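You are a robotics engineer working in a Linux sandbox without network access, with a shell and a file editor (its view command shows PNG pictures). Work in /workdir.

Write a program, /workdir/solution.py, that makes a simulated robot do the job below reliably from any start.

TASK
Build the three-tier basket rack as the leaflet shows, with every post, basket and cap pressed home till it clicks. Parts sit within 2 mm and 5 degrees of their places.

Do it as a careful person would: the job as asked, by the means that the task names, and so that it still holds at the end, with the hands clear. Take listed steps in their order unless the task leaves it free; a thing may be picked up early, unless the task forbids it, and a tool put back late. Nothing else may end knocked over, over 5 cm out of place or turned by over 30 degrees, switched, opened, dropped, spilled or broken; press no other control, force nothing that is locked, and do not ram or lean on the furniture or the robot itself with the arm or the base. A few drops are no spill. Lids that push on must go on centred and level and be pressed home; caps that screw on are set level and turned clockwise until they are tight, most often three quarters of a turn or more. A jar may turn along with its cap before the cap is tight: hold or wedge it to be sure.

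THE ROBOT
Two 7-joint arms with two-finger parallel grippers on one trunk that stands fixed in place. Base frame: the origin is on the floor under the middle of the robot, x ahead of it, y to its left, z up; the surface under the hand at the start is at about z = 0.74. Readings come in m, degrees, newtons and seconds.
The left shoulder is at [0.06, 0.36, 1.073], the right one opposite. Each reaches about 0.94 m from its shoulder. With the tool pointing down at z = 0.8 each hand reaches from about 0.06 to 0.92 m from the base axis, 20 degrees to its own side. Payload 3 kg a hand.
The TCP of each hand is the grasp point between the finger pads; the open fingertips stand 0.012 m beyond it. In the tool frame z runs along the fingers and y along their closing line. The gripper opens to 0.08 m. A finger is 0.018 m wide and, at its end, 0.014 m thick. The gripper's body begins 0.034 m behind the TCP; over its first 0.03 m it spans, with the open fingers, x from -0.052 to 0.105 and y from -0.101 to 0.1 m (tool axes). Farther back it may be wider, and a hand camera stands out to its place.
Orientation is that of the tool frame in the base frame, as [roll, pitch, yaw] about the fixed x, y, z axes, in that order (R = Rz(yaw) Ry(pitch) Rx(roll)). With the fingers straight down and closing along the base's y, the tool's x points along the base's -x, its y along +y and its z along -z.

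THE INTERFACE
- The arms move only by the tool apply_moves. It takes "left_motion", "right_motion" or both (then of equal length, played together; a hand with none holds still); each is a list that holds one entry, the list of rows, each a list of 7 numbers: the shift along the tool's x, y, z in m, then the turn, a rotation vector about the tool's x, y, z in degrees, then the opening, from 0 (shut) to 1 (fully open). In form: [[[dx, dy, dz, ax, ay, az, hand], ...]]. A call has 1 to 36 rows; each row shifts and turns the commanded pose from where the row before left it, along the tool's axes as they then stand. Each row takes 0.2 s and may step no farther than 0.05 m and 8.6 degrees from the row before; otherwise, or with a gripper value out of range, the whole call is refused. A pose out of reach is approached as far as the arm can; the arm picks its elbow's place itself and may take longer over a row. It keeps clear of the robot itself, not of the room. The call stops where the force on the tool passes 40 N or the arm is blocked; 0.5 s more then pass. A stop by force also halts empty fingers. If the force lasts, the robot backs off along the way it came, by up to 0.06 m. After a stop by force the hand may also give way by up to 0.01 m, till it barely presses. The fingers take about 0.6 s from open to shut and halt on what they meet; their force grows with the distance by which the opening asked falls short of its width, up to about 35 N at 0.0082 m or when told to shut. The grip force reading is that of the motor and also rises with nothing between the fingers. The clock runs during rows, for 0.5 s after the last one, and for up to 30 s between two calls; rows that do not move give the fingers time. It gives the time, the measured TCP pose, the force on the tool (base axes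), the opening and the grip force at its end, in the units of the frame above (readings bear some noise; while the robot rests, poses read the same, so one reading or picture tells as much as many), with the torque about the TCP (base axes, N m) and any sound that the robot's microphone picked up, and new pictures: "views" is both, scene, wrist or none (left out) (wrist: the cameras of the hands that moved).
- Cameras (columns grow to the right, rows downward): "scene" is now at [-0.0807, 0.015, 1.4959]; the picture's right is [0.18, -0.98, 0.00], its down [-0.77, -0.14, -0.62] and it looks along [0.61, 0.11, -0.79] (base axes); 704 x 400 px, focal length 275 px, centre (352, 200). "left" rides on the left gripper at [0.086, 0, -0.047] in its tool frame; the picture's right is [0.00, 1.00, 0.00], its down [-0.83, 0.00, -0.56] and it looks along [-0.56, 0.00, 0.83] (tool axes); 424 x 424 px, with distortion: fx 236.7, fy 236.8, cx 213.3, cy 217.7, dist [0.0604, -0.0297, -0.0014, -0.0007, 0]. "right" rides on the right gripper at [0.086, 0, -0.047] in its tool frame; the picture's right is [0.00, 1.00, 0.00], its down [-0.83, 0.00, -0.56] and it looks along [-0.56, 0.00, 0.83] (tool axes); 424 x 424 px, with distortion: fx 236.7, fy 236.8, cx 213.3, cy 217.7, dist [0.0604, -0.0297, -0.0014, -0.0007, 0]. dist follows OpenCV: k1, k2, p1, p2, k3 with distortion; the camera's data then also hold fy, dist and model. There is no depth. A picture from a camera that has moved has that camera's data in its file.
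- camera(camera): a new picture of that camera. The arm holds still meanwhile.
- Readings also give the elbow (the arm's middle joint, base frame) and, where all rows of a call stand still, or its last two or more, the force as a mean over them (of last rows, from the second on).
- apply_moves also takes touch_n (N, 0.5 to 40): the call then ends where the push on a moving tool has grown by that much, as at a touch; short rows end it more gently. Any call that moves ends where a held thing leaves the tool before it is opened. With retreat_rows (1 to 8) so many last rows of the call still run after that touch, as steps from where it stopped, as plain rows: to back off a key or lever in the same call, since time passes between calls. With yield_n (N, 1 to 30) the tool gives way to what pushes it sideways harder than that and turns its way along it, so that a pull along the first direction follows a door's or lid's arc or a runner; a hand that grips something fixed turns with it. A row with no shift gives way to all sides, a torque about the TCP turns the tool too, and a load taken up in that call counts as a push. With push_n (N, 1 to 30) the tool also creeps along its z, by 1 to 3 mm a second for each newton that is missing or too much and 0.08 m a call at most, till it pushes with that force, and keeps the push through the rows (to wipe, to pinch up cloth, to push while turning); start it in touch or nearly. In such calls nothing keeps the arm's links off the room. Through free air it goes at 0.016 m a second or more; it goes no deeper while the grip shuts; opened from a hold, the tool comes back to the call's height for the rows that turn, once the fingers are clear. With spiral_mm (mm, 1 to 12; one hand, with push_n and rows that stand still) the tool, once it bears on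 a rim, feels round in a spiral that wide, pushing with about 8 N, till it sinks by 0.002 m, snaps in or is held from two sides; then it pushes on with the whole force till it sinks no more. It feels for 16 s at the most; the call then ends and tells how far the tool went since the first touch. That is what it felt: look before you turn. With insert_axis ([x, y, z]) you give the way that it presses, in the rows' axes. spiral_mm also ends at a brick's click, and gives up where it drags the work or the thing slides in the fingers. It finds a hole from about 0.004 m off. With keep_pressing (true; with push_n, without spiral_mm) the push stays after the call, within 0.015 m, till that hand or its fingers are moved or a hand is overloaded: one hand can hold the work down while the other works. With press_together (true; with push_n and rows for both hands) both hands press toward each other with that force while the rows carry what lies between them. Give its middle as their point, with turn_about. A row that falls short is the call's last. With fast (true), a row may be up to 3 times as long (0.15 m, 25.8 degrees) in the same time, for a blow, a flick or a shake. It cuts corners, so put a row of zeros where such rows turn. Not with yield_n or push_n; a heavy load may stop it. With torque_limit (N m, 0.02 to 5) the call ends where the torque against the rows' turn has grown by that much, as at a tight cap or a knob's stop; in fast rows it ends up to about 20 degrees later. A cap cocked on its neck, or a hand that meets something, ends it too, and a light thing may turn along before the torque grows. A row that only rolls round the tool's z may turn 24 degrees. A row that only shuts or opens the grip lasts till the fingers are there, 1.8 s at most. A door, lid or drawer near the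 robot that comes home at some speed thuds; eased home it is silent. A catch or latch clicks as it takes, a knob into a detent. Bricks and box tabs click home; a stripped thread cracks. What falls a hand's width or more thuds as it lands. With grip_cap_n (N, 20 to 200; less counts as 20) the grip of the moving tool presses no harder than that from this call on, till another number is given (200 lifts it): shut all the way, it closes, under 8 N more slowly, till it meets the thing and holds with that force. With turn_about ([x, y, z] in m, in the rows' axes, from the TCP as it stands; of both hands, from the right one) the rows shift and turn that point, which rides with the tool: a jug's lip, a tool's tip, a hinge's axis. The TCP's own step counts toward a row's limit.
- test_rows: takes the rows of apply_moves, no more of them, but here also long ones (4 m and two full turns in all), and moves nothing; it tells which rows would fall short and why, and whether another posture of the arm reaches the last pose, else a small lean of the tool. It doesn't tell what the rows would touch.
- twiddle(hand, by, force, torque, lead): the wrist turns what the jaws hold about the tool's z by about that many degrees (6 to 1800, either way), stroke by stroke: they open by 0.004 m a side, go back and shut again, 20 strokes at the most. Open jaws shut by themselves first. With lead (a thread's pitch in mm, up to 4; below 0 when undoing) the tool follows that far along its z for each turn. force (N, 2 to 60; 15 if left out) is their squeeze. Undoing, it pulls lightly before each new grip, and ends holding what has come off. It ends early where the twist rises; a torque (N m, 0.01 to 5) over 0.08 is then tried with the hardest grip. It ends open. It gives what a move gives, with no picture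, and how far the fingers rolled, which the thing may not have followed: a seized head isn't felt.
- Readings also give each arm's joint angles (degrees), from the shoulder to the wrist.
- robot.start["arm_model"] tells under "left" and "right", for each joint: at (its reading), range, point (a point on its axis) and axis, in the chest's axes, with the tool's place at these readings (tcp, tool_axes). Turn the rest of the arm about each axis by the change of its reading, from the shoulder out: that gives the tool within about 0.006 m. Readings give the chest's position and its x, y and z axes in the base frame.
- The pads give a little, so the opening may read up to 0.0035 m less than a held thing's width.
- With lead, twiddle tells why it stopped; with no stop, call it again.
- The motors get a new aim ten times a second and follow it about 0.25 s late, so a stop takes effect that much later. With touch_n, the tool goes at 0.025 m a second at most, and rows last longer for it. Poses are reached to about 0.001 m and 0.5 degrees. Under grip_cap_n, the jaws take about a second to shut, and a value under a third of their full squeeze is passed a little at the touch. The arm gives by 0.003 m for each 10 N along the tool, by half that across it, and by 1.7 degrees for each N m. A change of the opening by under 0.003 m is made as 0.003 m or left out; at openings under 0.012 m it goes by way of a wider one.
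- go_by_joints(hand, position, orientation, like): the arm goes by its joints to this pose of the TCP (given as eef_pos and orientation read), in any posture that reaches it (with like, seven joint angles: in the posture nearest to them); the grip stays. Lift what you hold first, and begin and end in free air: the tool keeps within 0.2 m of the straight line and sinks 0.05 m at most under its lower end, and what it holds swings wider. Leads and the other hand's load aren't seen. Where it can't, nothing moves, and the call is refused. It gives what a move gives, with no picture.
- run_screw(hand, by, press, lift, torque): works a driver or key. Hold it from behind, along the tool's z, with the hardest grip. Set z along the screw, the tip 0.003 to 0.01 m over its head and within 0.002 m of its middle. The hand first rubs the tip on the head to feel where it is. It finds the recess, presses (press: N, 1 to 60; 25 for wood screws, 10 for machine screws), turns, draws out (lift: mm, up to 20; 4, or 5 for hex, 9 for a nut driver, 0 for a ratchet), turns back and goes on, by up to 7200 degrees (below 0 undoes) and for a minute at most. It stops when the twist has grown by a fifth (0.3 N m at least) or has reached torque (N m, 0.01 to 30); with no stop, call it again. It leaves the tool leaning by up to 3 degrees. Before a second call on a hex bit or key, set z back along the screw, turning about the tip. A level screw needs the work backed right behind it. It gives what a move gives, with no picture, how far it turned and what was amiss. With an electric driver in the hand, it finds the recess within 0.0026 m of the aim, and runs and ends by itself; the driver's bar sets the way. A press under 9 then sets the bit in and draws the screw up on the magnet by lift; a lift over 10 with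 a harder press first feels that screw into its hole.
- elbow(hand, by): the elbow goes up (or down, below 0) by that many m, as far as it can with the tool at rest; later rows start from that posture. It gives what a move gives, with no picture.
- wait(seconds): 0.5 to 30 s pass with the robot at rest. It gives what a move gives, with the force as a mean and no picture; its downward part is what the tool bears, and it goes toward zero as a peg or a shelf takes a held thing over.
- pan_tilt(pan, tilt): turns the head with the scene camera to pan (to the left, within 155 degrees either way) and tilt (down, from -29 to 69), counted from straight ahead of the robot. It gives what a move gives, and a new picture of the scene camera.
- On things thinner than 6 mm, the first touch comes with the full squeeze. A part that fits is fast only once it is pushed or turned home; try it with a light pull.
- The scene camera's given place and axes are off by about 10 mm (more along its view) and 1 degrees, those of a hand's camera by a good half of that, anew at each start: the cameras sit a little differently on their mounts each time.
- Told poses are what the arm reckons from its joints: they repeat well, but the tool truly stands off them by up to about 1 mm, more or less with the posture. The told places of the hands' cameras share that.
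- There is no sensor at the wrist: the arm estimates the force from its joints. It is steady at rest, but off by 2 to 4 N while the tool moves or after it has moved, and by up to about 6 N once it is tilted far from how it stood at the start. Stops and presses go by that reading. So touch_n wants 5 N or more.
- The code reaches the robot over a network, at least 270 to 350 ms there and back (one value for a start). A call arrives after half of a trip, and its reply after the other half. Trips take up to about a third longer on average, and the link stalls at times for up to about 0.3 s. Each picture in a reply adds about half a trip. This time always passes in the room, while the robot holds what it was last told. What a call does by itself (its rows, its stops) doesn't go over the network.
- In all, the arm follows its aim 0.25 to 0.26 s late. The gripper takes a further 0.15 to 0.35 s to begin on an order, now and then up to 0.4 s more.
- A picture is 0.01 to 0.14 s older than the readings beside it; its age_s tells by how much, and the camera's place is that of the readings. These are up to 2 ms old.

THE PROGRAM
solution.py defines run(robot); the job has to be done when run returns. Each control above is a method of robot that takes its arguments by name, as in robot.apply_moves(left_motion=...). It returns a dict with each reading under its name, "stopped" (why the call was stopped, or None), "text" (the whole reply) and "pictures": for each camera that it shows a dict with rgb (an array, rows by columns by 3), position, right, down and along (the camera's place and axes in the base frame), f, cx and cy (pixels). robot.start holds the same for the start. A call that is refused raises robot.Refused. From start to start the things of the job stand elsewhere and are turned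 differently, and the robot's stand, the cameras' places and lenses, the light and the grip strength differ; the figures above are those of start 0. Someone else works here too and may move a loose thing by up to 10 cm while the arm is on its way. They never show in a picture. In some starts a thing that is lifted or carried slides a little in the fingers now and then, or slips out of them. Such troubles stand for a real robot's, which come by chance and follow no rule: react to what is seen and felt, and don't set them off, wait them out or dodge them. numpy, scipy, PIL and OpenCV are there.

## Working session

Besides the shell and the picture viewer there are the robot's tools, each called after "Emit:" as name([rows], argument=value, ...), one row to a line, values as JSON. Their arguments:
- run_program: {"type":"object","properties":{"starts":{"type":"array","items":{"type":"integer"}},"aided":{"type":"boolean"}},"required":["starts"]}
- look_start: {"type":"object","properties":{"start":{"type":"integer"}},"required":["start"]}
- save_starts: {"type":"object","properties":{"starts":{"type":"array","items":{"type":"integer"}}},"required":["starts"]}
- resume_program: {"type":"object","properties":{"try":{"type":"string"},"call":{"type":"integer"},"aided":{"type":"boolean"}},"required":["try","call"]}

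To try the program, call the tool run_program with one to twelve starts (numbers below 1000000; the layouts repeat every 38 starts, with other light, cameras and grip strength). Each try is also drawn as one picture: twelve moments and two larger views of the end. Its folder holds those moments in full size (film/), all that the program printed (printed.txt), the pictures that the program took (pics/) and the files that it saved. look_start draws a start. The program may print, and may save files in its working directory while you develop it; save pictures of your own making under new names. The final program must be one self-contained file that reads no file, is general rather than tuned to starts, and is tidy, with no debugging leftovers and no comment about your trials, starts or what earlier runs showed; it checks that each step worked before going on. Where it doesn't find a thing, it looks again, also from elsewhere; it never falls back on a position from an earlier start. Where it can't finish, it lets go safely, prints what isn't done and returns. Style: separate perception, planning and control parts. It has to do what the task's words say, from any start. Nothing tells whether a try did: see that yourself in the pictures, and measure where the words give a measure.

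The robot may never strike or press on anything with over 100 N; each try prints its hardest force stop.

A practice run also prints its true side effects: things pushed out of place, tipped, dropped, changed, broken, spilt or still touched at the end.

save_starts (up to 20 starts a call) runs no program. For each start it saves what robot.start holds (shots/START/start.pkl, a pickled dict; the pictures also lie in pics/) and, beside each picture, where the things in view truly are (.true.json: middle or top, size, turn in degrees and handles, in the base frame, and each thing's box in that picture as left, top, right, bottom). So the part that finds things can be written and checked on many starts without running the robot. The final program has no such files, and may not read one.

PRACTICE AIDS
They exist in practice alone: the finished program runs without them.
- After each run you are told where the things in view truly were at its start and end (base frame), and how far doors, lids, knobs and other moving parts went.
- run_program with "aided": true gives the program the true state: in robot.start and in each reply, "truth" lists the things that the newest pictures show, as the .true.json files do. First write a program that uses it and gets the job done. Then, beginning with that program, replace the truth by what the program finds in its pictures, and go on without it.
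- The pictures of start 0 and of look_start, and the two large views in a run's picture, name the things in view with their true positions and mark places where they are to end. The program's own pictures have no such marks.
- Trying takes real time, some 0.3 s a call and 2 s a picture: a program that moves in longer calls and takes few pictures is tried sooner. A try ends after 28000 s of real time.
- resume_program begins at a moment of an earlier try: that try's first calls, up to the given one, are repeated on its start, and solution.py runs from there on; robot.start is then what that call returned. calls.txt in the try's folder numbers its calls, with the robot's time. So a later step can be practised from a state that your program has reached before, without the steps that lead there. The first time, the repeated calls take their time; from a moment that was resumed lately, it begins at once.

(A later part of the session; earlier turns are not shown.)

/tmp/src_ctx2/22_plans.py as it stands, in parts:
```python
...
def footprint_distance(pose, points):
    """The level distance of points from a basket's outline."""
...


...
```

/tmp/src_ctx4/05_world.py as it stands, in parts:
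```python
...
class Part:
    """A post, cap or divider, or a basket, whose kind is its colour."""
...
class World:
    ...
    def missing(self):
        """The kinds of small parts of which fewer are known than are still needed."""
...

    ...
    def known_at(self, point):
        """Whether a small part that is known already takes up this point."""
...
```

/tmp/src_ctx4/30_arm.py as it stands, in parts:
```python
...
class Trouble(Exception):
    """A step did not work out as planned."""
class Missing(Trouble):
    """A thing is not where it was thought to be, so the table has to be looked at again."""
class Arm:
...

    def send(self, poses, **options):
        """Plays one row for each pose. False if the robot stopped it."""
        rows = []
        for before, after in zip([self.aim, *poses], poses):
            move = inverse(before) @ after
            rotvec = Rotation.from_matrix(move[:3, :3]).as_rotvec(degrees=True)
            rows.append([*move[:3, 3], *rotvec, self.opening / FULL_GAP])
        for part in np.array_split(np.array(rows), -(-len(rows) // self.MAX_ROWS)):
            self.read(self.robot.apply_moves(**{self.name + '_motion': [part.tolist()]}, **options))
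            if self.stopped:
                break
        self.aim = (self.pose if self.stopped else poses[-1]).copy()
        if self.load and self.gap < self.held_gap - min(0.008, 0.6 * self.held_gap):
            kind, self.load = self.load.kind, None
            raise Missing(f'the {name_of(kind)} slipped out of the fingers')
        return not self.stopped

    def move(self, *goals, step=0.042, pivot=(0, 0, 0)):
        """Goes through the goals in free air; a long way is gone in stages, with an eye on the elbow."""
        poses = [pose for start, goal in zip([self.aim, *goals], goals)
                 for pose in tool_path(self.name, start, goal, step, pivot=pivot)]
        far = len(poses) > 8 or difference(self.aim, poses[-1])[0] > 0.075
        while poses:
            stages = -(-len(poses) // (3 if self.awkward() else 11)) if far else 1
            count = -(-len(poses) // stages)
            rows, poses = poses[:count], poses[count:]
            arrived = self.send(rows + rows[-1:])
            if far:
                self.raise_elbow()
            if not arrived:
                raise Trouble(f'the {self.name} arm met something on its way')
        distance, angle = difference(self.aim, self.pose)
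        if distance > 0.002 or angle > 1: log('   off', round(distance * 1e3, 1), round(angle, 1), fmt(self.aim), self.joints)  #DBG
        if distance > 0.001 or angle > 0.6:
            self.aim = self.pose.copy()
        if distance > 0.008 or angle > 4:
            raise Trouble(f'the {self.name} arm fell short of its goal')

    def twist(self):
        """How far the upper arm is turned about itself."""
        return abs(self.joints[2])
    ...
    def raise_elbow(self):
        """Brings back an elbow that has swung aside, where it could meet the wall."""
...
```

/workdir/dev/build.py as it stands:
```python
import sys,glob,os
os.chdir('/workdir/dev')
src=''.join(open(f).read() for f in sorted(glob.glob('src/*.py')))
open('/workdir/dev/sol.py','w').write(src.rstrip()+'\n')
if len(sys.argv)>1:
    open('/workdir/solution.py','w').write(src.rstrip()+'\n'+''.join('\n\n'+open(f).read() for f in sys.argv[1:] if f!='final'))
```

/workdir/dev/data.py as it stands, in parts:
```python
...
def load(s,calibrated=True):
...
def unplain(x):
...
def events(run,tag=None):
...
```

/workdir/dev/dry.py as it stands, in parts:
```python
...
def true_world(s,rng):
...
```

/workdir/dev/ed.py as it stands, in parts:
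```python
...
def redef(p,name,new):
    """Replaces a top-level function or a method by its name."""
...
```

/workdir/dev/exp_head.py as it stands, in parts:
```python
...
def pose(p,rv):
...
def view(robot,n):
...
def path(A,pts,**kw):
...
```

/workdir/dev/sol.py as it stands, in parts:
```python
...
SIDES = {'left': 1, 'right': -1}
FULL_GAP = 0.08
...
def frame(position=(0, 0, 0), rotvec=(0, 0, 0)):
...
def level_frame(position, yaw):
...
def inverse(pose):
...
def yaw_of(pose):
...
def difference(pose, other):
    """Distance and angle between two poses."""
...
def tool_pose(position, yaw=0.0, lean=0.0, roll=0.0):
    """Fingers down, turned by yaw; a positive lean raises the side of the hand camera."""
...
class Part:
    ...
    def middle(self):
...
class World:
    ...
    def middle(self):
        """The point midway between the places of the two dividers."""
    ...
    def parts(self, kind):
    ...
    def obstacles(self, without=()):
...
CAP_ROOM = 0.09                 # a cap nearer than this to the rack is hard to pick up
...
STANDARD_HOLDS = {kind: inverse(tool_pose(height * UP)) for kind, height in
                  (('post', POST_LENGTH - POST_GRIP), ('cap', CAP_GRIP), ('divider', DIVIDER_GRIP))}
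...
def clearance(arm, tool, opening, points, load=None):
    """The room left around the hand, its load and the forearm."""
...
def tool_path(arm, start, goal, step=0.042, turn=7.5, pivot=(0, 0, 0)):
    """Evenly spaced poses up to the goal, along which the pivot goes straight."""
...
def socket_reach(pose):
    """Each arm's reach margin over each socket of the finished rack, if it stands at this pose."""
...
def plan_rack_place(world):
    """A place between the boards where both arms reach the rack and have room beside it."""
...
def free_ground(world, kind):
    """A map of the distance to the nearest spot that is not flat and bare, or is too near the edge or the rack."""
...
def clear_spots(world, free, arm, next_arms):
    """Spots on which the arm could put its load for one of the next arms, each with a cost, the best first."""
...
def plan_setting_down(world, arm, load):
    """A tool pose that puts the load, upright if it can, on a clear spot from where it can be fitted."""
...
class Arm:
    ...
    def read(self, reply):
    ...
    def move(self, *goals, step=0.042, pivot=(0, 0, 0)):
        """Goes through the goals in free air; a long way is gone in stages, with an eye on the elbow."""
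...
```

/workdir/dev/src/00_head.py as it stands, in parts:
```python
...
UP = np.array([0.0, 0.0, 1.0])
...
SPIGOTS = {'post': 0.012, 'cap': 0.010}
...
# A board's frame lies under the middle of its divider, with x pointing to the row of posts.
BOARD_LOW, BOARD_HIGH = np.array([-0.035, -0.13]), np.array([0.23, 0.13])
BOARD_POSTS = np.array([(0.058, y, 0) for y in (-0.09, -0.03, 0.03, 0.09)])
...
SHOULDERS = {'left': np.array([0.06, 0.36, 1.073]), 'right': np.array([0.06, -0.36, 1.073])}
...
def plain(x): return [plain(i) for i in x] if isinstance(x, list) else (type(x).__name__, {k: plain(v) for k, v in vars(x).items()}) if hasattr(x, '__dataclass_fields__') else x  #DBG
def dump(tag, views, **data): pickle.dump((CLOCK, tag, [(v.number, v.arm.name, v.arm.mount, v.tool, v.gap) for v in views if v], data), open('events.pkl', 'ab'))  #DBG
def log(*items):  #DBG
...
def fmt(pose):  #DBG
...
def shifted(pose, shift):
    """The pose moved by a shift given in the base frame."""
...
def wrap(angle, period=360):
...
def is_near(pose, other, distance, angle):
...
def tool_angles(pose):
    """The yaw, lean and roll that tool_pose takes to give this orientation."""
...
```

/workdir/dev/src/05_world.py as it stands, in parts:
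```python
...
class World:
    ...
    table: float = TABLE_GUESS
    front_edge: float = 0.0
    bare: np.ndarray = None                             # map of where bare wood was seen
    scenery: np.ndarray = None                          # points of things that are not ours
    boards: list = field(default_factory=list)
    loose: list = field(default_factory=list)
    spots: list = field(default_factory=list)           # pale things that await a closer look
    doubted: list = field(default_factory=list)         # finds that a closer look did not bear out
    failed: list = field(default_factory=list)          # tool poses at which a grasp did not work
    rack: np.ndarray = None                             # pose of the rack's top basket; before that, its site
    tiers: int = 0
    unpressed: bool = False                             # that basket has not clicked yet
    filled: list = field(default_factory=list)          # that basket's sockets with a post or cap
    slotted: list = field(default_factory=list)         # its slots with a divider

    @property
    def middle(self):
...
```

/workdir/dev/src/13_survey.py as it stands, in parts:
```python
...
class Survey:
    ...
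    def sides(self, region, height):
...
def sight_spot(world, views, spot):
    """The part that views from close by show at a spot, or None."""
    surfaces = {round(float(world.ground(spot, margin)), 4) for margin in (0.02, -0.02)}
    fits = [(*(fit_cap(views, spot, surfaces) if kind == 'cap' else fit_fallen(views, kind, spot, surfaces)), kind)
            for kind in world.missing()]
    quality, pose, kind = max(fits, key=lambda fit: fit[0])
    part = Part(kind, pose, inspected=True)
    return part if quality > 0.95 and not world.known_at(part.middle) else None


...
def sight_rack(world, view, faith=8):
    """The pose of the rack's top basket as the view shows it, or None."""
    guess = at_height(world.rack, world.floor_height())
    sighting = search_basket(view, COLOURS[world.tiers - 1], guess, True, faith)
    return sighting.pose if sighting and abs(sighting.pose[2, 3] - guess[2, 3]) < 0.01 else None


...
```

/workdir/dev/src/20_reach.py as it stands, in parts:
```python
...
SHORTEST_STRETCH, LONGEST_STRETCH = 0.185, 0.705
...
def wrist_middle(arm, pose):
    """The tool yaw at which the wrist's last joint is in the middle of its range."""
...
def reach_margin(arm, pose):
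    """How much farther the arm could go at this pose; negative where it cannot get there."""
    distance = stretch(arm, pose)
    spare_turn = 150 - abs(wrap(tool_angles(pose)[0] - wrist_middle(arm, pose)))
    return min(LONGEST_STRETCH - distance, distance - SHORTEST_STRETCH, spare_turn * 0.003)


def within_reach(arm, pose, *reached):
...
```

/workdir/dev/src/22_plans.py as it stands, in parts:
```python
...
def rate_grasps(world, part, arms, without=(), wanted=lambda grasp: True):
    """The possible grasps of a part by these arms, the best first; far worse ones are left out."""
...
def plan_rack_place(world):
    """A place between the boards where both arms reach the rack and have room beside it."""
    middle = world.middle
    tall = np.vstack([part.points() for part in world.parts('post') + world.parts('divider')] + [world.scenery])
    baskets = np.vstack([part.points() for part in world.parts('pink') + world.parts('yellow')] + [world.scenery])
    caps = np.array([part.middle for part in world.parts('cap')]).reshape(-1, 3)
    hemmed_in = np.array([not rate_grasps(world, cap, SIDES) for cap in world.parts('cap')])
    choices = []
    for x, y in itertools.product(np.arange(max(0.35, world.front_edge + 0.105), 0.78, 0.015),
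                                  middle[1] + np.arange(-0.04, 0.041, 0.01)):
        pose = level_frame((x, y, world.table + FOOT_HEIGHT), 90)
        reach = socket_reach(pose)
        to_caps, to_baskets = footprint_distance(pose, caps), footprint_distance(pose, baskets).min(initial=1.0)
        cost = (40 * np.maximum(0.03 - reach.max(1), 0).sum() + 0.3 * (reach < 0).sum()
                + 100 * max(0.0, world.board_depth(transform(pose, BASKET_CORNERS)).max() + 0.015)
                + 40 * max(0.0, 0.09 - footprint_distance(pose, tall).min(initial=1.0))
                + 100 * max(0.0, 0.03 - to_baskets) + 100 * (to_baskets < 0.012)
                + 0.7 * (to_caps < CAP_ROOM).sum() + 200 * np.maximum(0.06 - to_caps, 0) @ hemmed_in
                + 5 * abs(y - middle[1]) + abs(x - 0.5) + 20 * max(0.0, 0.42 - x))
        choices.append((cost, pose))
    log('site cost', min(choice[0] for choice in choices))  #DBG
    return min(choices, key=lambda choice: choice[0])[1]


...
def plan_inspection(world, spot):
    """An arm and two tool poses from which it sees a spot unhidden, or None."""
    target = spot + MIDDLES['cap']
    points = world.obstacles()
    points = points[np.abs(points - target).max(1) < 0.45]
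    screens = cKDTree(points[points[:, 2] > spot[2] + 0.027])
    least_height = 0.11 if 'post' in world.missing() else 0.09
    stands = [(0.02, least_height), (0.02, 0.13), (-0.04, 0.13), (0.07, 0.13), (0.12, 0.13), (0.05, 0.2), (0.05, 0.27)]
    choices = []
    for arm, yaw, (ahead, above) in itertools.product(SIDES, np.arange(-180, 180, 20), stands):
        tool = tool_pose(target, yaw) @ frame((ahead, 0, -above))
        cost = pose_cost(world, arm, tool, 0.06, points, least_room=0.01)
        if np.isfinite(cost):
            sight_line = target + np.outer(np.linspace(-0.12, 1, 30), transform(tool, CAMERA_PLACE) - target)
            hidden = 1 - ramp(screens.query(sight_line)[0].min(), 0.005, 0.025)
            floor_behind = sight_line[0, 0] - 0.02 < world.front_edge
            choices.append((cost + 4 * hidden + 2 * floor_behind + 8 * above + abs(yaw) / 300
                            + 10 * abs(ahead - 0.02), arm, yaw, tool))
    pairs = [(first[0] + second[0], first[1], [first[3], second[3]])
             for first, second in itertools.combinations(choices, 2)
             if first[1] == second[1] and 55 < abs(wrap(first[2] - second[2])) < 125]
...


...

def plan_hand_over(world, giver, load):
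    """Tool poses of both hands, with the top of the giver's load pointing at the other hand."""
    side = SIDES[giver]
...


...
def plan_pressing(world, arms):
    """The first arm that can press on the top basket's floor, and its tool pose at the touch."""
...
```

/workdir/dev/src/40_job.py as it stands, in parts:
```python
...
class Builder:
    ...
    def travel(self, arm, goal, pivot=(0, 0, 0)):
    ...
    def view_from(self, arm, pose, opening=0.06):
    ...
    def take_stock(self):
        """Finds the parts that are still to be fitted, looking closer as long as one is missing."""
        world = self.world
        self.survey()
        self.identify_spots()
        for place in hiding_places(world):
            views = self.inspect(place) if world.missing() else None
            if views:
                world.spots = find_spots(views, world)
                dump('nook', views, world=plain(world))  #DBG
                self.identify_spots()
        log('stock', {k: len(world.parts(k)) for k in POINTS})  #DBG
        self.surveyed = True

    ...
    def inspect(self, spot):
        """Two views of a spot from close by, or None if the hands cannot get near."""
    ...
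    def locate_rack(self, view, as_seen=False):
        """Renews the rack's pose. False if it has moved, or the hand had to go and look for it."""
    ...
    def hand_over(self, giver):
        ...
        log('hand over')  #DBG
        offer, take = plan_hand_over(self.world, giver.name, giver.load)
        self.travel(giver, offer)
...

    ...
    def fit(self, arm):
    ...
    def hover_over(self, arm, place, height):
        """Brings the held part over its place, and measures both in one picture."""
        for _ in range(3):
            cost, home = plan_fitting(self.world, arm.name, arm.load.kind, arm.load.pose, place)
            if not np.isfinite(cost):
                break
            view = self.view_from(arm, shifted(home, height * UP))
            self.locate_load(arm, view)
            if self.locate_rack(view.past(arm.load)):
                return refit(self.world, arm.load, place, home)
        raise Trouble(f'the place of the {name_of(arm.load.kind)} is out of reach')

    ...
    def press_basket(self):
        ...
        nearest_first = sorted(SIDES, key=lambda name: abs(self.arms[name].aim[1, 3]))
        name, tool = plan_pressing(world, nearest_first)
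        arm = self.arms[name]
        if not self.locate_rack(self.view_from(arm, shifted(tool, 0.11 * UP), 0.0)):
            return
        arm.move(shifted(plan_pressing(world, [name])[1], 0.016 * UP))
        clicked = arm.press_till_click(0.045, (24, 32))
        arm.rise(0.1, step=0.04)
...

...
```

```bash
cd /workdir/dev; ./pe <<'EOF'
sub('00_head.py',"np.array([-0.035, -0.13]), np.array([0.23, 0.13])","np.array([-0.031, -0.134]), np.array([0.259, 0.134])",1)
sub('13_survey.py',"""    return sighting.pose if sighting and abs(sighting.pose[2, 3] - guess[2, 3]) < 0.01 else None
""","""    highest = 0.01 + SPIGOTS['post'] * world.unpressed
    return sighting.pose if sighting and -0.01 < sighting.pose[2, 3] - guess[2, 3] < highest else None
""",1)
sub('13_survey.py',"""    quality, pose, kind = max(fits, key=lambda fit: fit[0])
    part = Part(kind, pose, inspected=True)
    return part if quality > 0.95 and not world.known_at(part.middle) else None
""","""    quality, pose, kind = max(fits, key=lambda fit: fit[0])
    part = Part(kind, pose, inspected=True)
    return part if quality > (0.72 if kind == 'cap' else 0.95) and not world.known_at(part.middle) else None
""",1)
sub('40_job.py',"""        world = self.world
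        while world.spots and world.missing():
            spot = world.spots[0]
            views = None if world.known_at(spot + 0.01 * UP) else self.inspect(spot)
            part = views and sight_spot(world, views, spot)
            if views: dump('spot', views, world=plain(world), spot=spot, result=plain(part)); log('   spot', spot.round(3), part and (part.kind, fmt(part.pose)))  #DBG
            world.loose += [part] if part else []
            del world.spots[0]
        world.spots = []
""",'''        """Looks closely at each spot while parts are missing, and at puzzling ones again from other sides."""
        world = self.world
        for spot in 2 * world.spots:
            views = self.inspect(spot) if world.missing() and not world.known_at(spot + 0.01 * UP) else None
            part = views and sight_spot(world, views, spot)
            if views: dump('spot', views, world=plain(world), spot=spot, result=plain(part)); log('   spot', spot.round(3), part and (part.kind, fmt(part.pose)))  #DBG
            if part:
                world.loose.append(part)
                world.spots = [other for other in world.spots if other is not spot]
            elif views:
                world.failed += [view.tool for view in views]
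        world.spots = []
''',1)
sub('05_world.py',"# tool poses at which a grasp did not work","# tool poses at which a grasp or a look did not work",1)
sub('22_plans.py',"""            choices.append((cost + 4 * hidden + 2 * floor_behind + 8 * above + abs(yaw) / 300
""","""            failures = sum(is_near(tool, other, 0.03, 30) for other in world.failed)
            choices.append((cost + 4 * hidden + 2 * floor_behind + 2 * failures + 8 * above + abs(yaw) / 300
""",1)
sub('40_job.py',"""        name, tool = plan_pressing(world, nearest_first)
        arm = self.arms[name]
        if not self.locate_rack(self.view_from(arm, shifted(tool, 0.11 * UP), 0.0)):
            return
        arm.move(shifted(plan_pressing(world, [name])[1], 0.016 * UP))
""","""        for _ in range(3):
            name, tool = plan_pressing(world, nearest_first)
            if self.locate_rack(self.view_from(self.arms[name], shifted(tool, 0.11 * UP), 0.0)):
                break
        arm, tool = self.arms[name], plan_pressing(world, [name])[1]
        self.travel(arm, shifted(tool, 0.11 * UP))
        arm.move(shifted(tool, 0.016 * UP))
""",1)
sub('20_reach.py',"""    spare_turn = 150 - abs(wrap(tool_angles(pose)[0] - wrist_middle(arm, pose)))
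    return min(LONGEST_STRETCH - distance, distance - SHORTEST_STRETCH, spare_turn * 0.003)
""","""    spare_turn = 150 - abs(wrap(tool_angles(pose)[0] - wrist_middle(arm, pose)))
    from_other_arm = np.hypot(*(pose[:2, 3] - 0.207 * pose[:2, 2] - SHOULDERS[arm][:2] * [1, -1])) - 0.26
    return min(LONGEST_STRETCH - distance, distance - SHORTEST_STRETCH, spare_turn * 0.003, from_other_arm)
""",1)
EOF
cat dry.py | head -80; for n in $(seq 0 37); do echo -n "$n: "; grep -h -m1 "survey" /tmp/dry/$n/log.txt | sed 's/.*edge//' | tr '\n' ' '; grep -h -m1 " site (" /tmp/dry/$n/log.txt | cut -c12-32; done | paste - - 
```

```text
"""Kinematic dry run of planning + control on the true layouts."""
from data import *
import re, sol, io, contextlib, traceback
from multiprocessing import Pool
class Fake:
    class Refused(Exception): pass
    def __init__(s):
        s.p={'left':tool_pose((.5,.265,1.04)),'right':tool_pose((.61,-.185,1.02))}; s.g={'left':.08,'right':.08}; s.t=0; s.w={'left':0,'right':0}
        s.start=s.rep(); s.hook=None
    def rep(s):
        r={'stopped':None,'clock':s.t,'text':'','pictures':{}}
        for n in s.p:
            r[n+'_eef_pos']=s.p[n][:3,3].copy(); r[n+'_orientation']=Rotation.from_matrix(s.p[n][:3,:3]).as_euler('xyz',degrees=True); r[n+'_finger_gap']=max(s.g[n],s.w[n]); r[n+'_ft_force']=[0,0,0]; r[n+'_joint angles']=[0]*7; r[n+'_elbow']=SHOULDERS[n]+.3*UP
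        return r
    def apply_moves(s,left_motion=None,right_motion=None,**k):
        n='left' if left_motion else 'right'; rows=(left_motion or right_motion)[0]; assert 1<=len(rows)<=36
        for r in rows:
            assert np.linalg.norm(r[:3])<=.05 and np.linalg.norm(r[3:6])<=8.6 and 0<=r[6]<=1,r
            s.p[n]=s.p[n]@frame(r[:3],np.radians(r[3:6])); s.g[n]=r[6]*.08; s.t+=.2; s.hook(n,k)
        s.t+=.9
        return s.rep()
class NoView:
    def past(s,l): return s
def true_world(s,rng):
    w=World(); T=truth(s); divs=[t for t in T if 'divider' in t['name']]
    w.boards=[level_frame((*t['centre'][:2],.749),wrap(t['yaw']+90,180)) for t in divs]
    mid=np.mean([b[:3,3] for b in w.boards],0); w.front_edge=mid[0]-.10
    w.scenery=block((mid[0]+.405,mid[1]-.15,.74),(mid[0]+.43,mid[1]+.2,1.0),.025)
    g=plane_grid(MAP_LOW,MAP_HIGH,MAP_STEP); w.bare=(g[...,0]>w.front_edge)&(g[...,1]<mid[1]+.5)&(g[...,0]<mid[0]+.12)
    for t in T:
        n=t['name']; c=np.array(t['centre'])
        if 'divider' in n: w.loose.append(Part('divider',level_frame((*c[:2],.749),t['yaw'])))
        elif 'basket' in n: k=n.split()[-2]; w.loose.append(Part(k,level_frame((*c[:2],.751),t['yaw'])))
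        elif 'post' in n: w.loose.append(Part('post',frame((*c[:2],.749))))
        elif 'cap' in n:
            a=rng.uniform(0,6.28); tl=np.radians(t['tilt']); w.loose.append(Part('cap',centred('cap',c,np.array([np.sin(tl)*np.cos(a),np.sin(tl)*np.sin(a),np.cos(tl)]))))
    while len(w.parts('cap'))<4:
        p=np.array([mid[0]+rng.uniform(-.08,.05),mid[1]+rng.uniform(-.45,0),0]); p[2]=w.ground(p)
        if np.linalg.norm(w.obstacles()[:,:2]-p[:2],axis=1).min()>.035: w.loose.append(Part('cap',frame(p)))
    return w
RIM=lambda L:sum(abs(float(x))<6 for x in re.findall(r'pick (?:blue|pink|yellow).*\n.*?(-?[0-9]+)\. *\]',L))
def one(s):
    os.makedirs(f'/tmp/dry/{s}',exist_ok=True); os.chdir(f'/tmp/dry/{s}'); open('log.txt','w')
    R=Fake(); B=Builder(R); B.world=true_world(s,np.random.default_rng(s)); B.surveyed=True; worst={'room':(1,''),'reach':(1,''),'arms':(1,'')}; cur=[None]
    def hook(n,k):
        a=B.arms[n]; p=R.p[n]; where=f'{n} t={R.t:.0f} {B.world.next_kind()}'
        worst['reach']=min(worst['reach'],(round(float(reach_margin(n,p)),3),where))
        if p[2,3]<1.08 and 'touch_n' not in k:
            near=[q for q in B.world.loose if np.linalg.norm(q.middle-p[:3,3])<.03 or (q.kind in('post','divider') and np.linalg.norm(q.middle-p[:3,3])<.05) or (q.kind in COLOURS and footprint_distance(q.pose,p[:3,3])<.001)]
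            pts=B.world.obstacles(near); worst['room']=min(worst['room'],(round(float(box_distance(hand_boxes(.03)[2:],p,pts)),3),where))
        o=R.p['left' if n=='right' else 'right']; worst['arms']=min(worst['arms'],(round(box_distance(hand_boxes(.03)[2:],p,transform(o,np.vstack([block(*b,.03) for b in hand_boxes(.03)[2:]]))),3),where))
    R.hook=hook
    for a in B.arms.values():
        a.look=lambda:NoView()
        def pd(depth,force,step=0,a=a):
            if force==TOUCH: a.feel(shifted(a.aim,-.022*UP),6)
            elif force==10: a.feel(shifted(a.aim,-.020*UP),6)
            else: a.clicks+=1
        a.push_down=pd
        def grip(part,width,a=a): R.w[a.name]=width; return Arm.grip(a,part,width)
        a.grip=grip
        def rel(a=a):
            p=Arm.release(a); R.w[a.name]=0
            if p.kind=='cap' and tilt_of(p.pose)<35: p.pose=frame((*p.middle[:2],B.world.ground(p.middle)))
            return p
        a.release=rel
    def locate(part,views): part.inspected=True
    B.locate=locate; B.take_stock=lambda:setattr(B,"surveyed",True); B.locate_rack=lambda v,as_seen=False:True; B.between_ribs=lambda a,s:True; B.feel_for_socket=lambda a,h,m:Builder.feel_for_socket(B,a,h,m)+.005; B.locate_load=lambda a,v:None
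    def survey(): B.surveyed=True
    B.survey=survey
    f=io.StringIO(); t=time.time()
    with contextlib.redirect_stdout(f):
        try: B.build(); B.finish()
        except Exception: print(traceback.format_exc()[-700:])
    L=open('log.txt').read()
    return f"{s} left {len(B.world.left_to_do())} sim {R.t:.0f} aside {L.count('put aside')} ho {L.count('hand over')} rim {RIM(L)} {' | '.join('%s %.3f %s'%(k,*v) for k,v in worst.items() if v[0]<(.029 if k=='arms' else .007))} {sorted(set(f.getvalue().splitlines()))[:3] if 'File' not in f.getvalue() else f.getvalue()}"
if __name__=='__main__':
    for r in Pool(2).imap(one,[int(a) for a in sys.argv[1:]] or range(38)): print(r,flush=True)
0: (641.5 81.5 750.0 | 0	1: (646.0 -3.0 750.0 | 0
2: (585.5 62.0 750.0 | 0	3: (625.5 99.0 750.0 | 0
4: (365.0 -50.0 750.0 | 	5: (532.5 49.0 750.0 | 0
6: (637.0 -60.0 750.0 | 	7: (601.5 78.5 750.0 | 0
8: (642.0 -61.5 750.0 | 	9: (684.5 2.0 750.0 | 0.
10: (657.0 -6.0 750.0 | 0	11: (606.0 -8.0 750.0 | 0
12: (630.5 57.0 750.0 | 0	13: (505.0 53.0 750.0 | 0
14: (686.0 18.5 750.0 | 0	15: (587.5 48.5 750.0 | 0
16: (540.5 108.5 750.0 | 	17: (672.0 10.0 750.0 | 0
18: (676.5 21.5 750.0 | 0	19: (544.0 51.0 750.0 | 0
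20: (593.5 1.5 750.0 | 0.	21: (583.5 40.5 750.0 | 0
22: (681.0 29.5 750.0 | 0	23: (647.5 42.5 750.0 | 0
24: (610.0 -61.0 750.0 | 	25: (554.5 51.5 750.0 | 0
26: (634.5 6.5 750.0 | 0.	27: (532.0 42.0 750.0 | 0
28: (626.5 43.0 750.0 | 0	29: (627.5 -72.0 750.0 | 
30: (642.5 -7.5 750.0 | 0	31: (679.5 18.5 750.0 | 0
32: (548.0 31.0 750.0 | 0	33: (578.0 -14.5 750.0 | 
34: (642.5 64.5 750.0 | 0	35: (627.0 68.5 750.0 | 0
36: (506.0 -4.5 750.0 | 0	37: (644.5 -8.5 750.0 | 0
```

```bash
cd /workdir/dev; cat > /tmp/sites.py <<'EOF'
import sys; sys.path.insert(0,'/workdir/dev')
from dry import *
for s in range(38):
    w=true_world(s,np.random.default_rng(s)); site=plan_rack_place(w)
    xs=np.arange(.35,.85,.005)
    far=[max([x for x in xs if socket_reach(level_frame((x,w.middle[1],.75),90)).max(1).min()>m],default=0) for m in (.03,.015,0)]
    b=w.parts('blue')[0].pose; p=w.parts('pink')[0].pose
    print(s,'edge %.3f mid y %.3f site +%.3f  far +%.3f +%.3f +%.3f  blue +%.3f %.3f %.0f pink +%.3f %.3f'%(w.front_edge,w.middle[1],site[0,3]-w.front_edge,*(np.array(far)-w.front_edge),b[0,3]-w.front_edge,b[1,3]-w.middle[1],wrap(yaw_of(b),180),p[0,3]-w.front_edge,p[1,3]-w.middle[1]))
EOF
./py -W ignore /tmp/sites.py
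```

```text
0 edge 0.342 mid y 0.102 site +0.300  far +0.289 +0.309 +0.329  blue +0.181 0.016 6 pink +0.272 0.246
1 edge 0.331 mid y -0.003 site +0.315  far +0.349 +0.364 +0.379  blue +0.221 0.017 18 pink +0.331 0.267
2 edge 0.331 mid y 0.062 site +0.255  far +0.325 +0.340 +0.355  blue +0.300 0.005 -82 pink +0.300 0.296
3 edge 0.341 mid y 0.099 site +0.285  far +0.295 +0.310 +0.330  blue +0.287 0.002 52 pink +0.327 0.338
4 edge 0.232 mid y -0.050 site +0.133  far +0.428 +0.443 +0.463  blue +0.227 0.048 -1 pink +0.297 0.339
5 edge 0.428 mid y 0.049 site +0.105  far +0.233 +0.248 +0.268  blue +0.308 0.056 4 pink +0.338 0.320
6 edge 0.382 mid y -0.050 site +0.255  far +0.278 +0.293 +0.313  blue +0.290 -0.008 18 pink +0.352 0.319
7 edge 0.497 mid y 0.048 site +0.105  far +0.164 +0.179 +0.199  blue +0.154 0.009 44 pink +0.336 0.269
8 edge 0.387 mid y -0.051 site +0.255  far +0.273 +0.288 +0.303  blue +0.291 -0.014 -22 pink +0.304 0.255
9 edge 0.430 mid y 0.002 site +0.255  far +0.251 +0.266 +0.281  blue +0.263 -0.012 -86 pink +0.318 0.300
10 edge 0.387 mid y -0.006 site +0.270  far +0.288 +0.308 +0.323  blue +0.201 -0.022 11 pink +0.359 0.340
11 edge 0.291 mid y -0.008 site +0.315  far +0.384 +0.404 +0.419  blue +0.182 0.002 10 pink +0.325 0.310
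12 edge 0.346 mid y 0.057 site +0.285  far +0.310 +0.325 +0.345  blue +0.181 0.006 -20 pink +0.315 0.289
13 edge 0.400 mid y 0.053 site +0.105  far +0.255 +0.275 +0.290  blue +0.219 -0.041 -24 pink +0.331 0.262
14 edge 0.386 mid y 0.058 site +0.300  far +0.269 +0.284 +0.304  blue +0.220 -0.032 -5 pink +0.344 0.241
15 edge 0.438 mid y 0.048 site +0.150  far +0.223 +0.238 +0.258  blue +0.216 0.052 -1 pink +0.299 0.328
16 edge 0.285 mid y 0.108 site +0.255  far +0.350 +0.365 +0.385  blue +0.281 -0.012 44 pink +0.351 0.272
17 edge 0.387 mid y 0.010 site +0.285  far +0.288 +0.303 +0.323  blue +0.179 -0.000 3 pink +0.345 0.246
18 edge 0.376 mid y 0.002 site +0.300  far +0.304 +0.319 +0.334  blue +0.299 -0.011 -7 pink +0.352 0.307
19 edge 0.439 mid y 0.051 site +0.105  far +0.221 +0.236 +0.251  blue +0.194 0.020 8 pink +0.342 0.276
20 edge 0.489 mid y 0.002 site +0.105  far +0.192 +0.207 +0.222  blue +0.289 -0.003 -80 pink +0.348 0.293
21 edge 0.344 mid y 0.040 site +0.240  far +0.322 +0.337 +0.352  blue +0.288 -0.016 -73 pink +0.276 0.277
22 edge 0.441 mid y 0.039 site +0.240  far +0.224 +0.239 +0.254  blue +0.265 -0.004 4 pink +0.357 0.306
23 edge 0.543 mid y 0.042 site +0.105  far +0.118 +0.138 +0.153  blue +0.162 0.033 -13 pink +0.312 0.290
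24 edge 0.325 mid y -0.051 site +0.285  far +0.335 +0.350 +0.365  blue +0.206 -0.001 89 pink +0.322 0.272
25 edge 0.450 mid y 0.051 site +0.105  far +0.211 +0.226 +0.241  blue +0.160 -0.026 19 pink +0.325 0.269
26 edge 0.424 mid y 0.007 site +0.210  far +0.251 +0.271 +0.286  blue +0.228 0.008 -89 pink +0.335 0.324
27 edge 0.427 mid y 0.042 site +0.105  far +0.233 +0.253 +0.268  blue +0.233 0.017 -4 pink +0.328 0.260
28 edge 0.386 mid y 0.043 site +0.240  far +0.274 +0.294 +0.309  blue +0.301 0.003 -89 pink +0.366 0.313
29 edge 0.328 mid y -0.052 site +0.300  far +0.328 +0.348 +0.363  blue +0.177 0.011 -4 pink +0.345 0.259
30 edge 0.537 mid y 0.003 site +0.105  far +0.143 +0.158 +0.173  blue +0.217 0.005 78 pink +0.337 0.273
31 edge 0.440 mid y 0.009 site +0.240  far +0.236 +0.256 +0.271  blue +0.171 -0.005 59 pink +0.300 0.328
32 edge 0.443 mid y 0.051 site +0.105  far +0.217 +0.232 +0.247  blue +0.261 0.016 85 pink +0.308 0.316
33 edge 0.383 mid y -0.015 site +0.195  far +0.292 +0.307 +0.322  blue +0.290 -0.002 -5 pink +0.358 0.240
34 edge 0.537 mid y 0.065 site +0.105  far +0.113 +0.133 +0.148  blue +0.268 -0.009 7 pink +0.321 0.230
35 edge 0.387 mid y 0.069 site +0.240  far +0.263 +0.278 +0.298  blue +0.260 0.023 21 pink +0.345 0.295
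36 edge 0.386 mid y -0.005 site +0.120  far +0.289 +0.309 +0.324  blue +0.275 0.007 -76 pink +0.327 0.364
37 edge 0.539 mid y -0.009 site +0.105  far +0.136 +0.156 +0.171  blue +0.199 0.023 -24 pink +0.326 0.322
```

```bash
cd /workdir/dev; cat > /tmp/drops.py <<'EOF'
import glob,re,sys,numpy as np
for d in sorted(x for p in sys.argv[1:] for x in glob.glob(f'/workdir/runs/{p}*')):
    L=open(d+'/log.txt').read().split('\n'); edge=site=None; cur=None; out=[]
    for l in L:
        s=l[6:].strip()
        if s.startswith('survey') and edge is None: edge=float(s.split('edge')[1])
        if s.startswith('site (') and site is None: site=[float(x)/1e3 for x in s[6:].split()[:2]]
        if s.startswith('INJECT'):
            if cur: out.append(cur+' LOST')
            cur=None
            if s.split()[1] in('post','cap'):
                p=np.array([float(x) for x in re.findall(r'-?[0-9.]+',s)]); kind=s.split()[1]; cur='%s(+%.2f,%.2f,%.2f)'%(kind[0],p[0]-edge,p[1]-site[1],p[2]-.74)
        if cur and s.startswith('spot ') and "'%s'"%kind in s and kind=='post':
            q=np.array([float(x) for x in re.findall(r'-?[0-9.]+',s.split(']')[0])]); out.append(cur+'>%.2f,%.2f'%tuple((q-p)[:2])); cur=None
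    if cur: out.append(cur+' LOST')
    if out: print(d.split('/')[-1],'site+%.2f'%(site[0]-edge),' '.join(out))
EOF
python3 /tmp/drops.py 03
```

```text
Traceback (most recent call last):
  File "/tmp/drops.py", line 3, in <module>
    L=open(d+'/log.txt').read().split('\n'); edge=site=None; cur=None; out=[]
      ~~~~^^^^^^^^^^^^^^
FileNotFoundError: [Errno 2] No such file or directory: '/workdir/runs/031_start23/log.txt'
```

```bash
cd /workdir/dev; python3 /tmp/drops.py 033 034 035
```

```text
035_start10 site+0.26 p(+0.19,-0.11,0.16)>0.01,-0.04 p(+0.16,-0.03,0.14)>-0.01,0.05
035_start12 site+0.29 p(+0.23,-0.16,0.16) LOST
035_start18 site+0.27 p(+0.29,0.16,0.24) LOST
035_start2 site+0.24 p(+0.14,0.25,0.20)>-0.01,0.09
035_start3 site+0.27 p(+0.27,0.14,0.16) LOST
035_start5 site+0.11 p(+0.17,0.11,0.24)>-0.09,0.06 p(+0.15,0.21,0.16)>-0.04,-0.05
035_start8 site+0.10 p(+0.12,0.11,0.24)>0.02,0.03
```

```bash
cd /workdir/dev; ./pe <<'EOF'
sub('22_plans.py',"""                + 5 * abs(y - middle[1]) + abs(x - 0.5) + 20 * max(0.0, 0.42 - x))
""","""                + 5 * abs(y - middle[1]) + abs(x - 0.5) + 20 * max(0.0, 0.42 - x)
                + 40 * max(0.0, world.front_edge + 0.24 - x))
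""",1)
sub('22_plans.py','''"""A place between the boards where both arms reach the rack and have room beside it."""''','''"""A place between the boards, well back from the table's edge, where the arms reach the rack and have room."""''',1)
redef('22_plans.py','plan_hand_over','''def plan_hand_over(world, giver, taker, load):
    """Tool poses of both hands, low over the rack, with the top of the giver's load pointing at the taker."""
    side, points = SIDES[giver], world.obstacles()
    take = tool_pose((max(0.48, world.rack[0, 3]), world.rack[1, 3] - 0.02 * side, 0), -90 * side, 90)
    offers = [take @ STANDARD_HOLDS[load.kind] @ level_frame((0, 0, 0), turn) @ inverse(load.pose)
              for turn in np.arange(0, 360, 2)]
    offer = max(offers, key=lambda tool: tool[2, 0] - tool[2, 2])
    for z in world.table + np.arange(0.22, 0.42, 0.01):
        if all(clearance(arm, shifted(tool, z * UP) @ frame((0, 0, -back)), 0.04, points) > 0.028
               for arm, tool in ((giver, offer), (taker, take)) for back in (0, 0.12)):
            break
    return shifted(offer, z * UP), shifted(take, z * UP)
''')
sub('40_job.py',"plan_hand_over(self.world, giver.name, giver.load)","plan_hand_over(self.world, giver.name, taker.name, giver.load)",2)
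sub('30_arm.py','''    def send(self, poses, **options):
        """Plays one row for each pose. False if the robot stopped it."""
        rows = []
        for before, after in zip([self.aim, *poses], poses):
            move = inverse(before) @ after
            rotvec = Rotation.from_matrix(move[:3, :3]).as_rotvec(degrees=True)
            rows.append([*move[:3, 3], *rotvec, self.opening / FULL_GAP])
        for part in np.array_split(np.array(rows), -(-len(rows) // self.MAX_ROWS)):
''','''    def rows(self, poses):
        moves = [inverse(before) @ after for before, after in zip([self.aim, *poses], poses)]
        return np.array([[*move[:3, 3], *Rotation.from_matrix(move[:3, :3]).as_rotvec(degrees=True), self.opening / FULL_GAP]
                         for move in moves])

    def would_fall_short(self, poses):
        verdict = self.robot.test_rows(**{self.name + '_motion': [self.rows(poses).tolist()]})
        if 'would fall short' in verdict['text']: log('   SHORT', verdict['text'][:200], fmt(poses[0]))  #DBG
        return 'would fall short' in verdict['text']

    def send(self, poses, **options):
        """Plays one row for each pose. False if the robot stopped it."""
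        for part in np.array_split(self.rows(poses), -(-len(poses) // self.MAX_ROWS)):
''',1)
sub('30_arm.py','''            count = -(-len(poses) // stages)
            rows, poses = poses[:count], poses[count:]
            arrived = self.send(rows + rows[-1:])
            if far:
                self.raise_elbow()
            if not arrived:
                raise Trouble(f'the {self.name} arm met something on its way')
        distance, angle = difference(self.aim, self.pose)
        if distance > 0.002 or angle > 1: log('   off', round(distance * 1e3, 1), round(angle, 1), fmt(self.aim), self.joints)  #DBG
        if distance > 0.001 or angle > 0.6:
            self.aim = self.pose.copy()
        if distance > 0.008 or angle > 4:
            raise Trouble(f'the {self.name} arm fell short of its goal')
''','''            count = -(-len(poses) // stages)
            count = 1 if far and self.would_fall_short(poses[:count]) else count
            stage, poses = poses[:count], poses[count:]
            arrived = self.send(stage + stage[-1:])
            if far:
                self.raise_elbow()
            if not arrived:
                raise Missing(f'the {self.name} arm met something on its way')
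            distance, angle = difference(self.aim, self.pose)
            if distance > 0.002 or angle > 1: log('   off', len(poses), round(distance * 1e3, 1), round(angle, 1), fmt(self.aim), self.joints)  #DBG
            if distance > 0.001 or angle > 0.6:
                self.aim = self.pose.copy()
                poses = poses and tool_path(self.name, self.aim, poses[0], step, pivot=pivot) + poses[1:]
            if distance > (0.025 if poses else 0.008) or angle > (12 if poses else 4):
                raise Trouble(f'the {self.name} arm fell short of its goal')
''',1)
EOF
sed -i "s/^    def apply_moves(s,left_motion=None/    def test_rows(s,**k): return {'text':''}\n    def apply_moves(s,left_motion=None/" dry.py
./py -W ignore /tmp/sites.py | awk '{print $1,$7,$8,$10}' | paste - - - -; grep -h " off " /workdir/runs/036*/log.txt | wc -l;  grep -h " off " /workdir/runs/036*/log.txt | head -20 | cut -c1-100
```

```text
0 site +0.300 +0.289	1 site +0.315 +0.349	2 site +0.255 +0.325	3 site +0.285 +0.295
4 site +0.133 +0.428	5 site +0.240 +0.233	6 site +0.255 +0.278	7 site +0.150 +0.164
8 site +0.255 +0.273	9 site +0.255 +0.251	10 site +0.270 +0.288	11 site +0.315 +0.384
12 site +0.285 +0.310	13 site +0.255 +0.255	14 site +0.300 +0.269	15 site +0.240 +0.223
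16 site +0.255 +0.350	17 site +0.285 +0.288	18 site +0.300 +0.304	19 site +0.285 +0.221
20 site +0.195 +0.192	21 site +0.240 +0.322	22 site +0.240 +0.224	23 site +0.135 +0.118
24 site +0.285 +0.335	25 site +0.240 +0.211	26 site +0.240 +0.251	27 site +0.240 +0.233
28 site +0.240 +0.274	29 site +0.300 +0.328	30 site +0.150 +0.143	31 site +0.240 +0.236
32 site +0.240 +0.217	33 site +0.270 +0.292	34 site +0.135 +0.113	35 site +0.240 +0.263
36 site +0.255 +0.289	37 site +0.150 +0.136		
112
  155    off 2.0 0.3 (540.4 37.6 849.4 | -168.0 0.0 6.5) [28.7, 29.4, 9.8, 115.6, 11.3, 29.7, -158.9
  233    off 3.7 0.3 (420.0 -356.5 1120.6 | -180.0 0.0 -180.0) [11.8, -36.4, -9.9, 145.7, -5.9, 70.3
  329    off 2.7 0.6 (694.0 355.5 849.4 | -168.0 0.0 95.8) [-0.9, 37.1, 1.3, 96.7, 0.3, 58.6, -84.3]
  343    off 2.2 0.4 (555.9 73.0 920.0 | -168.1 0.0 90.2) [17.1, 21.1, 12.2, 112.3, 1.9, 57.5, -61.7
  386    off 2.2 0.4 (698.4 180.6 986.2 | 180.0 0.0 161.1) [22.8, 24.6, -7.9, 97.6, 3.5, 58.1, -5.3]
  868    off 2.7 0.4 (447.0 -201.0 874.6 | 180.0 0.0 178.0) [20.6, 0.1, 1.8, 153.1, -0.3, 27.2, 24.8
   22    off 2.5 0.6 (300.0 316.9 1120.0 | 180.0 -10.0 180.0) [-4.3, -53.9, 10.0, 153.8, 7.9, 89.4, 
   57    off 2.3 0.5 (420.0 400.0 1120.1 | 180.0 0.0 180.0) [-34.3, -39.5, 23.5, 144.8, 15.2, 72.4, 
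  136    off 2.2 0.3 (420.0 413.5 1120.0 | 180.0 0.0 180.0) [-26.6, -36.1, 15.1, 144.6, 9.6, 70.9, -
  440    off 33.8 0.3 (286.8 109.2 797.7 | 180.0 18.0 180.0) [73.7, 1.3, -31.3, 163.0, -78.5, 11.6, 
  692    off 2.7 0.4 (420.0 -506.5 1120.0 | 180.0 0.0 180.0) [-3.7, -31.7, -16.3, 141.3, -9.0, 69.8,
 1048    off 2.0 0.3 (331.5 -49.6 1029.5 | 180.0 0.0 160.0) [23.0, -22.3, 25.4, 146.7, 11.3, 54.3, 6
 1084    off 2.6 0.2 (420.0 -506.5 1120.0 | 180.0 0.0 180.0) [-1.6, -32.2, -17.5, 141.1, -10.1, 70.2
 1104    off 2.2 0.2 (297.5 -168.4 1022.0 | 180.0 0.0 180.0) [20.2, -44.0, 19.2, 163.7, 15.3, 59.6, 
 1139    off 4.5 0.3 (645.4 20.9 833.1 | 180.0 0.0 180.0) [22.1, 40.6, 9.1, 96.9, -8.4, 43.4, 35.0]
 1152    off 2.1 0.3 (415.4 46.3 1068.6 | -180.0 -1.0 158.6) [22.6, -12.4, 17.7, 131.8, 5.0, 61.1, 1
  128    off 2.5 0.3 (446.7 -110.1 861.7 | 180.0 0.0 140.0) [18.2, 8.2, 14.2, 145.6, -4.0, 26.6, 75.
  280    off 2.4 0.2 (420.0 413.5 1119.7 | 180.0 0.0 180.0) [1.1, -35.5, -8.3, 145.1, -4.9, 70.1, -3
  371    off 2.2 0.3 (420.0 -506.5 1119.7 | 180.0 0.0 180.0) [-12.2, -30.2, -8.7, 141.0, -4.5, 68.9,
  491    off 2.9 0.3 (581.3 -48.6 848.5 | -168.0 0.0 -97.8) [30.7, 26.0, 0.5, 121.5, -19.0, 24.4, -3
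```

```bash
cd /workdir/dev; ./pe <<'EOF'
sub('22_plans.py',"""        cost = (40 * np.maximum(0.03 - reach.max(1), 0).sum() + 0.3 * (reach < 0).sum()
""","""        cost = (40 * np.maximum(0.03 - reach.max(1), 0).sum() + 600 * max(0.0, 0.015 - reach.max(1).min())
                + 0.3 * (reach < 0).sum()
""",1)
EOF
cat > /tmp/sites.py <<'EOF'
import sys; sys.path.insert(0,'/workdir/dev')
from dry import *
for s in range(38):
    w=true_world(s,np.random.default_rng(s)); site=plan_rack_place(w)
    caps=np.array([c.middle for c in w.parts('cap')]); d=footprint_distance(site,caps)
    print(s,'+%.3f y%+.2f r%.3f near %d'%(site[0,3]-w.front_edge,site[1,3]-w.middle[1],socket_reach(site).max(1).min(),(d<CAP_ROOM).sum()),end=' | ' if s%3<2 else '\n')
    if s==4: keep=(w,site)
w,site=keep; print([ (c.middle-[w.front_edge,w.middle[1],0]).round(3) for c in w.parts('cap')], [not rate_grasps(w,c,SIDES) for c in w.parts('cap')], [(c.pose[:2,3]-[w.front_edge,w.middle[1]]).round(3) for c in w.parts('pink')+w.parts('yellow')])
EOF
./py -W ignore /tmp/sites.py
```

```text
0 +0.300 y-0.02 r0.033 near 0 | 1 +0.315 y+0.00 r0.061 near 0 | 2 +0.255 y+0.00 r0.089 near 0
3 +0.285 y+0.00 r0.039 near 0 | 4 +0.133 y+0.00 r0.125 near 3 | 5 +0.240 y+0.00 r0.025 near 0
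6 +0.255 y-0.01 r0.046 near 0 | 7 +0.150 y+0.03 r0.030 near 1 | 8 +0.255 y-0.01 r0.041 near 1
9 +0.255 y+0.00 r0.027 near 1 | 10 +0.270 y+0.00 r0.050 near 0 | 11 +0.315 y+0.00 r0.094 near 0
12 +0.285 y+0.00 r0.053 near 0 | 13 +0.255 y+0.00 r0.034 near 0 | 14 +0.300 y-0.04 r0.020 near 0
15 +0.240 y-0.01 r0.020 near 1 | 16 +0.255 y+0.00 r0.107 near 0 | 17 +0.285 y+0.00 r0.035 near 0
18 +0.300 y+0.02 r0.027 near 0 | 19 +0.225 y+0.00 r0.027 near 2 | 20 +0.195 y+0.00 r0.028 near 2
21 +0.240 y+0.00 r0.100 near 0 | 22 +0.240 y-0.01 r0.020 near 0 | 23 +0.135 y+0.00 r0.018 near 2
24 +0.285 y-0.01 r0.069 near 0 | 25 +0.225 y-0.01 r0.021 near 0 | 26 +0.240 y+0.00 r0.043 near 1
27 +0.240 y-0.01 r0.032 near 1 | 28 +0.240 y+0.00 r0.062 near 0 | 29 +0.300 y-0.02 r0.049 near 0
30 +0.150 y-0.01 r0.022 near 1 | 31 +0.240 y+0.01 r0.026 near 0 | 32 +0.225 y+0.02 r0.015 near 1
33 +0.270 y+0.01 r0.054 near 0 | 34 +0.135 y-0.01 r0.018 near 3 | 35 +0.240 y+0.00 r0.051 near 0
36 +0.255 y+0.00 r0.064 near 0 | 37 +0.150 y+0.00 r0.020 near 2 | [array([0.115, 0.455, 0.752]), array([0.066, 0.158, 0.752]), array([ 0.077, -0.082,  0.752]), array([ 0.031, -0.177,  0.752])] [False, False, False, False] [array([0.297, 0.339]), array([ 0.329, -0.179])]
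```

```bash
cd /workdir/dev; time ./py -W ignore dry.py 4 7 19 23 34 37 6 13 32 14 16 31 0 25; grep -h "hand over" -A0 /tmp/dry/*/log.txt | wc -l; python3 build.py final
```

```text
4 left 17 sim 93 aside 2 ho 0 rim 0  ['Trying again: there is no room to put the cap down.']
7 left 0 sim 629 aside 3 ho 0 rim 0 room 0.003 right t=43 post []
19 left 0 sim 666 aside 3 ho 2 rim 0 room 0.003 right t=118 post | reach -0.054 right t=494 cap []
23 left 0 sim 623 aside 2 ho 0 rim 0 room 0.003 left t=208 pink | reach -0.004 right t=368 yellow []
34 left 0 sim 693 aside 3 ho 2 rim 1 reach -0.053 right t=29 blue []
37 left 0 sim 686 aside 3 ho 2 rim 0 room 0.003 left t=11 blue | reach -0.044 left t=499 cap []
6 left 0 sim 634 aside 2 ho 2 rim 0 room 0.003 left t=419 cap | reach -0.062 left t=452 cap []
13 left 0 sim 622 aside 1 ho 2 rim 0 room 0.006 left t=154 pink | reach -0.055 right t=449 cap []
32 left 0 sim 591 aside 2 ho 0 rim 0 room 0.005 left t=158 pink | reach -0.002 right t=318 yellow []
14 left 0 sim 582 aside 1 ho 0 rim 2 reach 0.004 right t=307 yellow []
16 left 0 sim 586 aside 2 ho 0 rim 0 room 0.004 left t=430 cap []
31 left 0 sim 647 aside 3 ho 2 rim 1 reach -0.045 right t=476 cap []
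0 left 0 sim 608 aside 1 ho 2 rim 1 room 0.004 left t=168 pink | reach -0.063 right t=437 cap []
25 left 0 sim 677 aside 2 ho 4 rim 0 reach -0.053 right t=411 cap []
35
real	2m10.348s
user	4m7.536s
sys	0m0.730s
```

```bash
cd /workdir/dev; grep -v "elbow" /tmp/dry/4/log.txt | head -20 | cut -c1-110; cat > /tmp/d4.py <<'EOF'
import sys; sys.path.insert(0,'/workdir/dev')
from dry import *
import pickle
f=open('/tmp/dry/4/events.pkl','rb'); E=[]
try:
    while 1: E.append(pickle.load(f))
except EOFError: pass
st=[e for e in E if e[1]=='state'][-1][3]; w=unplain(st['world']); 
for n,a in st['arms'].items():
    if a[1]:
        load=unplain(a[1]); free=free_ground(w,'cap'); sp=clear_spots(w,free,n,list(SIDES)); print(n,fmt(load.pose),len(sp),[(round(c,1),p[:2].round(2)) for c,p in sp[:10]], plan_setting_down(w,n,load))
        cv2.imwrite('/tmp/m1.png',cv2.resize(np.clip(free*5000,0,255).astype(np.uint8)[::-1,::-1],None,fx=1.6,fy=1.6))
EOF
./py -W ignore /tmp/d4.py
```

```text
    0 site cost 7.892425503880618
    0 site (365.0 -50.0 750.0 | 0.0 0.0 90.0)
    0 pick cap (298.0 108.0 740.0 | 0.0 0.0 0.0)
    0    grasp left set down 4.41 [  0. -18.   0.] 0.068
   12    grip cap 0.0205 [0, 0, 0]
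   14 put aside left (405.0 420.0 740.0 | 0.0 0.0 -60.0) [-60. -18.   0.]
   24    down at (-0.0 -0.0 -0.0 | -0.0 -0.0 0.0)
   27 site cost 7.192425503880619
   27 site (365.0 -50.0 750.0 | 0.0 0.0 90.0)
   27 pick cap (309.0 -132.0 740.0 | 0.0 0.0 0.0)
   27    grasp right fit 0.47 [60.  0.  0.] 0.085
   41    grip cap 0.0205 [0, 0, 0]
   43 put aside right (525.0 -450.0 749.0 | 0.0 0.0 -120.0) [60.  0.  0.]
   52    down at (0.0 -0.0 0.0 | 0.0 0.0 -0.0)
   55 site cost 6.492425503880619
   55 site (365.0 -50.0 750.0 | 0.0 0.0 90.0)
   55 pick cap (262.5 -226.7 740.0 | 0.0 0.0 0.0)
   55    grasp left set down 5.22 [ 0. 15.  0.] 0.029
   70    grip cap 0.0205 [0, 0, 0]
   72 TROUBLE there is no room to put the cap down
left (-6.1 0.0 22.7 | 180.0 15.0 180.0) 8 [(np.float64(4.0), array([0.42, 0.32])), (np.float64(4.1), array([0.42, 0.26])), (np.float64(5.1), array([0.42, 0.2 ])), (np.float64(5.2), array([0.43, 0.2 ])), (np.float64(5.4), array([0.43, 0.18])), (np.float64(8.0), array([ 0.45, -0.27])), (np.float64(8.4), array([ 0.43, -0.27])), (np.float64(8.6), array([ 0.46, -0.27]))] None
```

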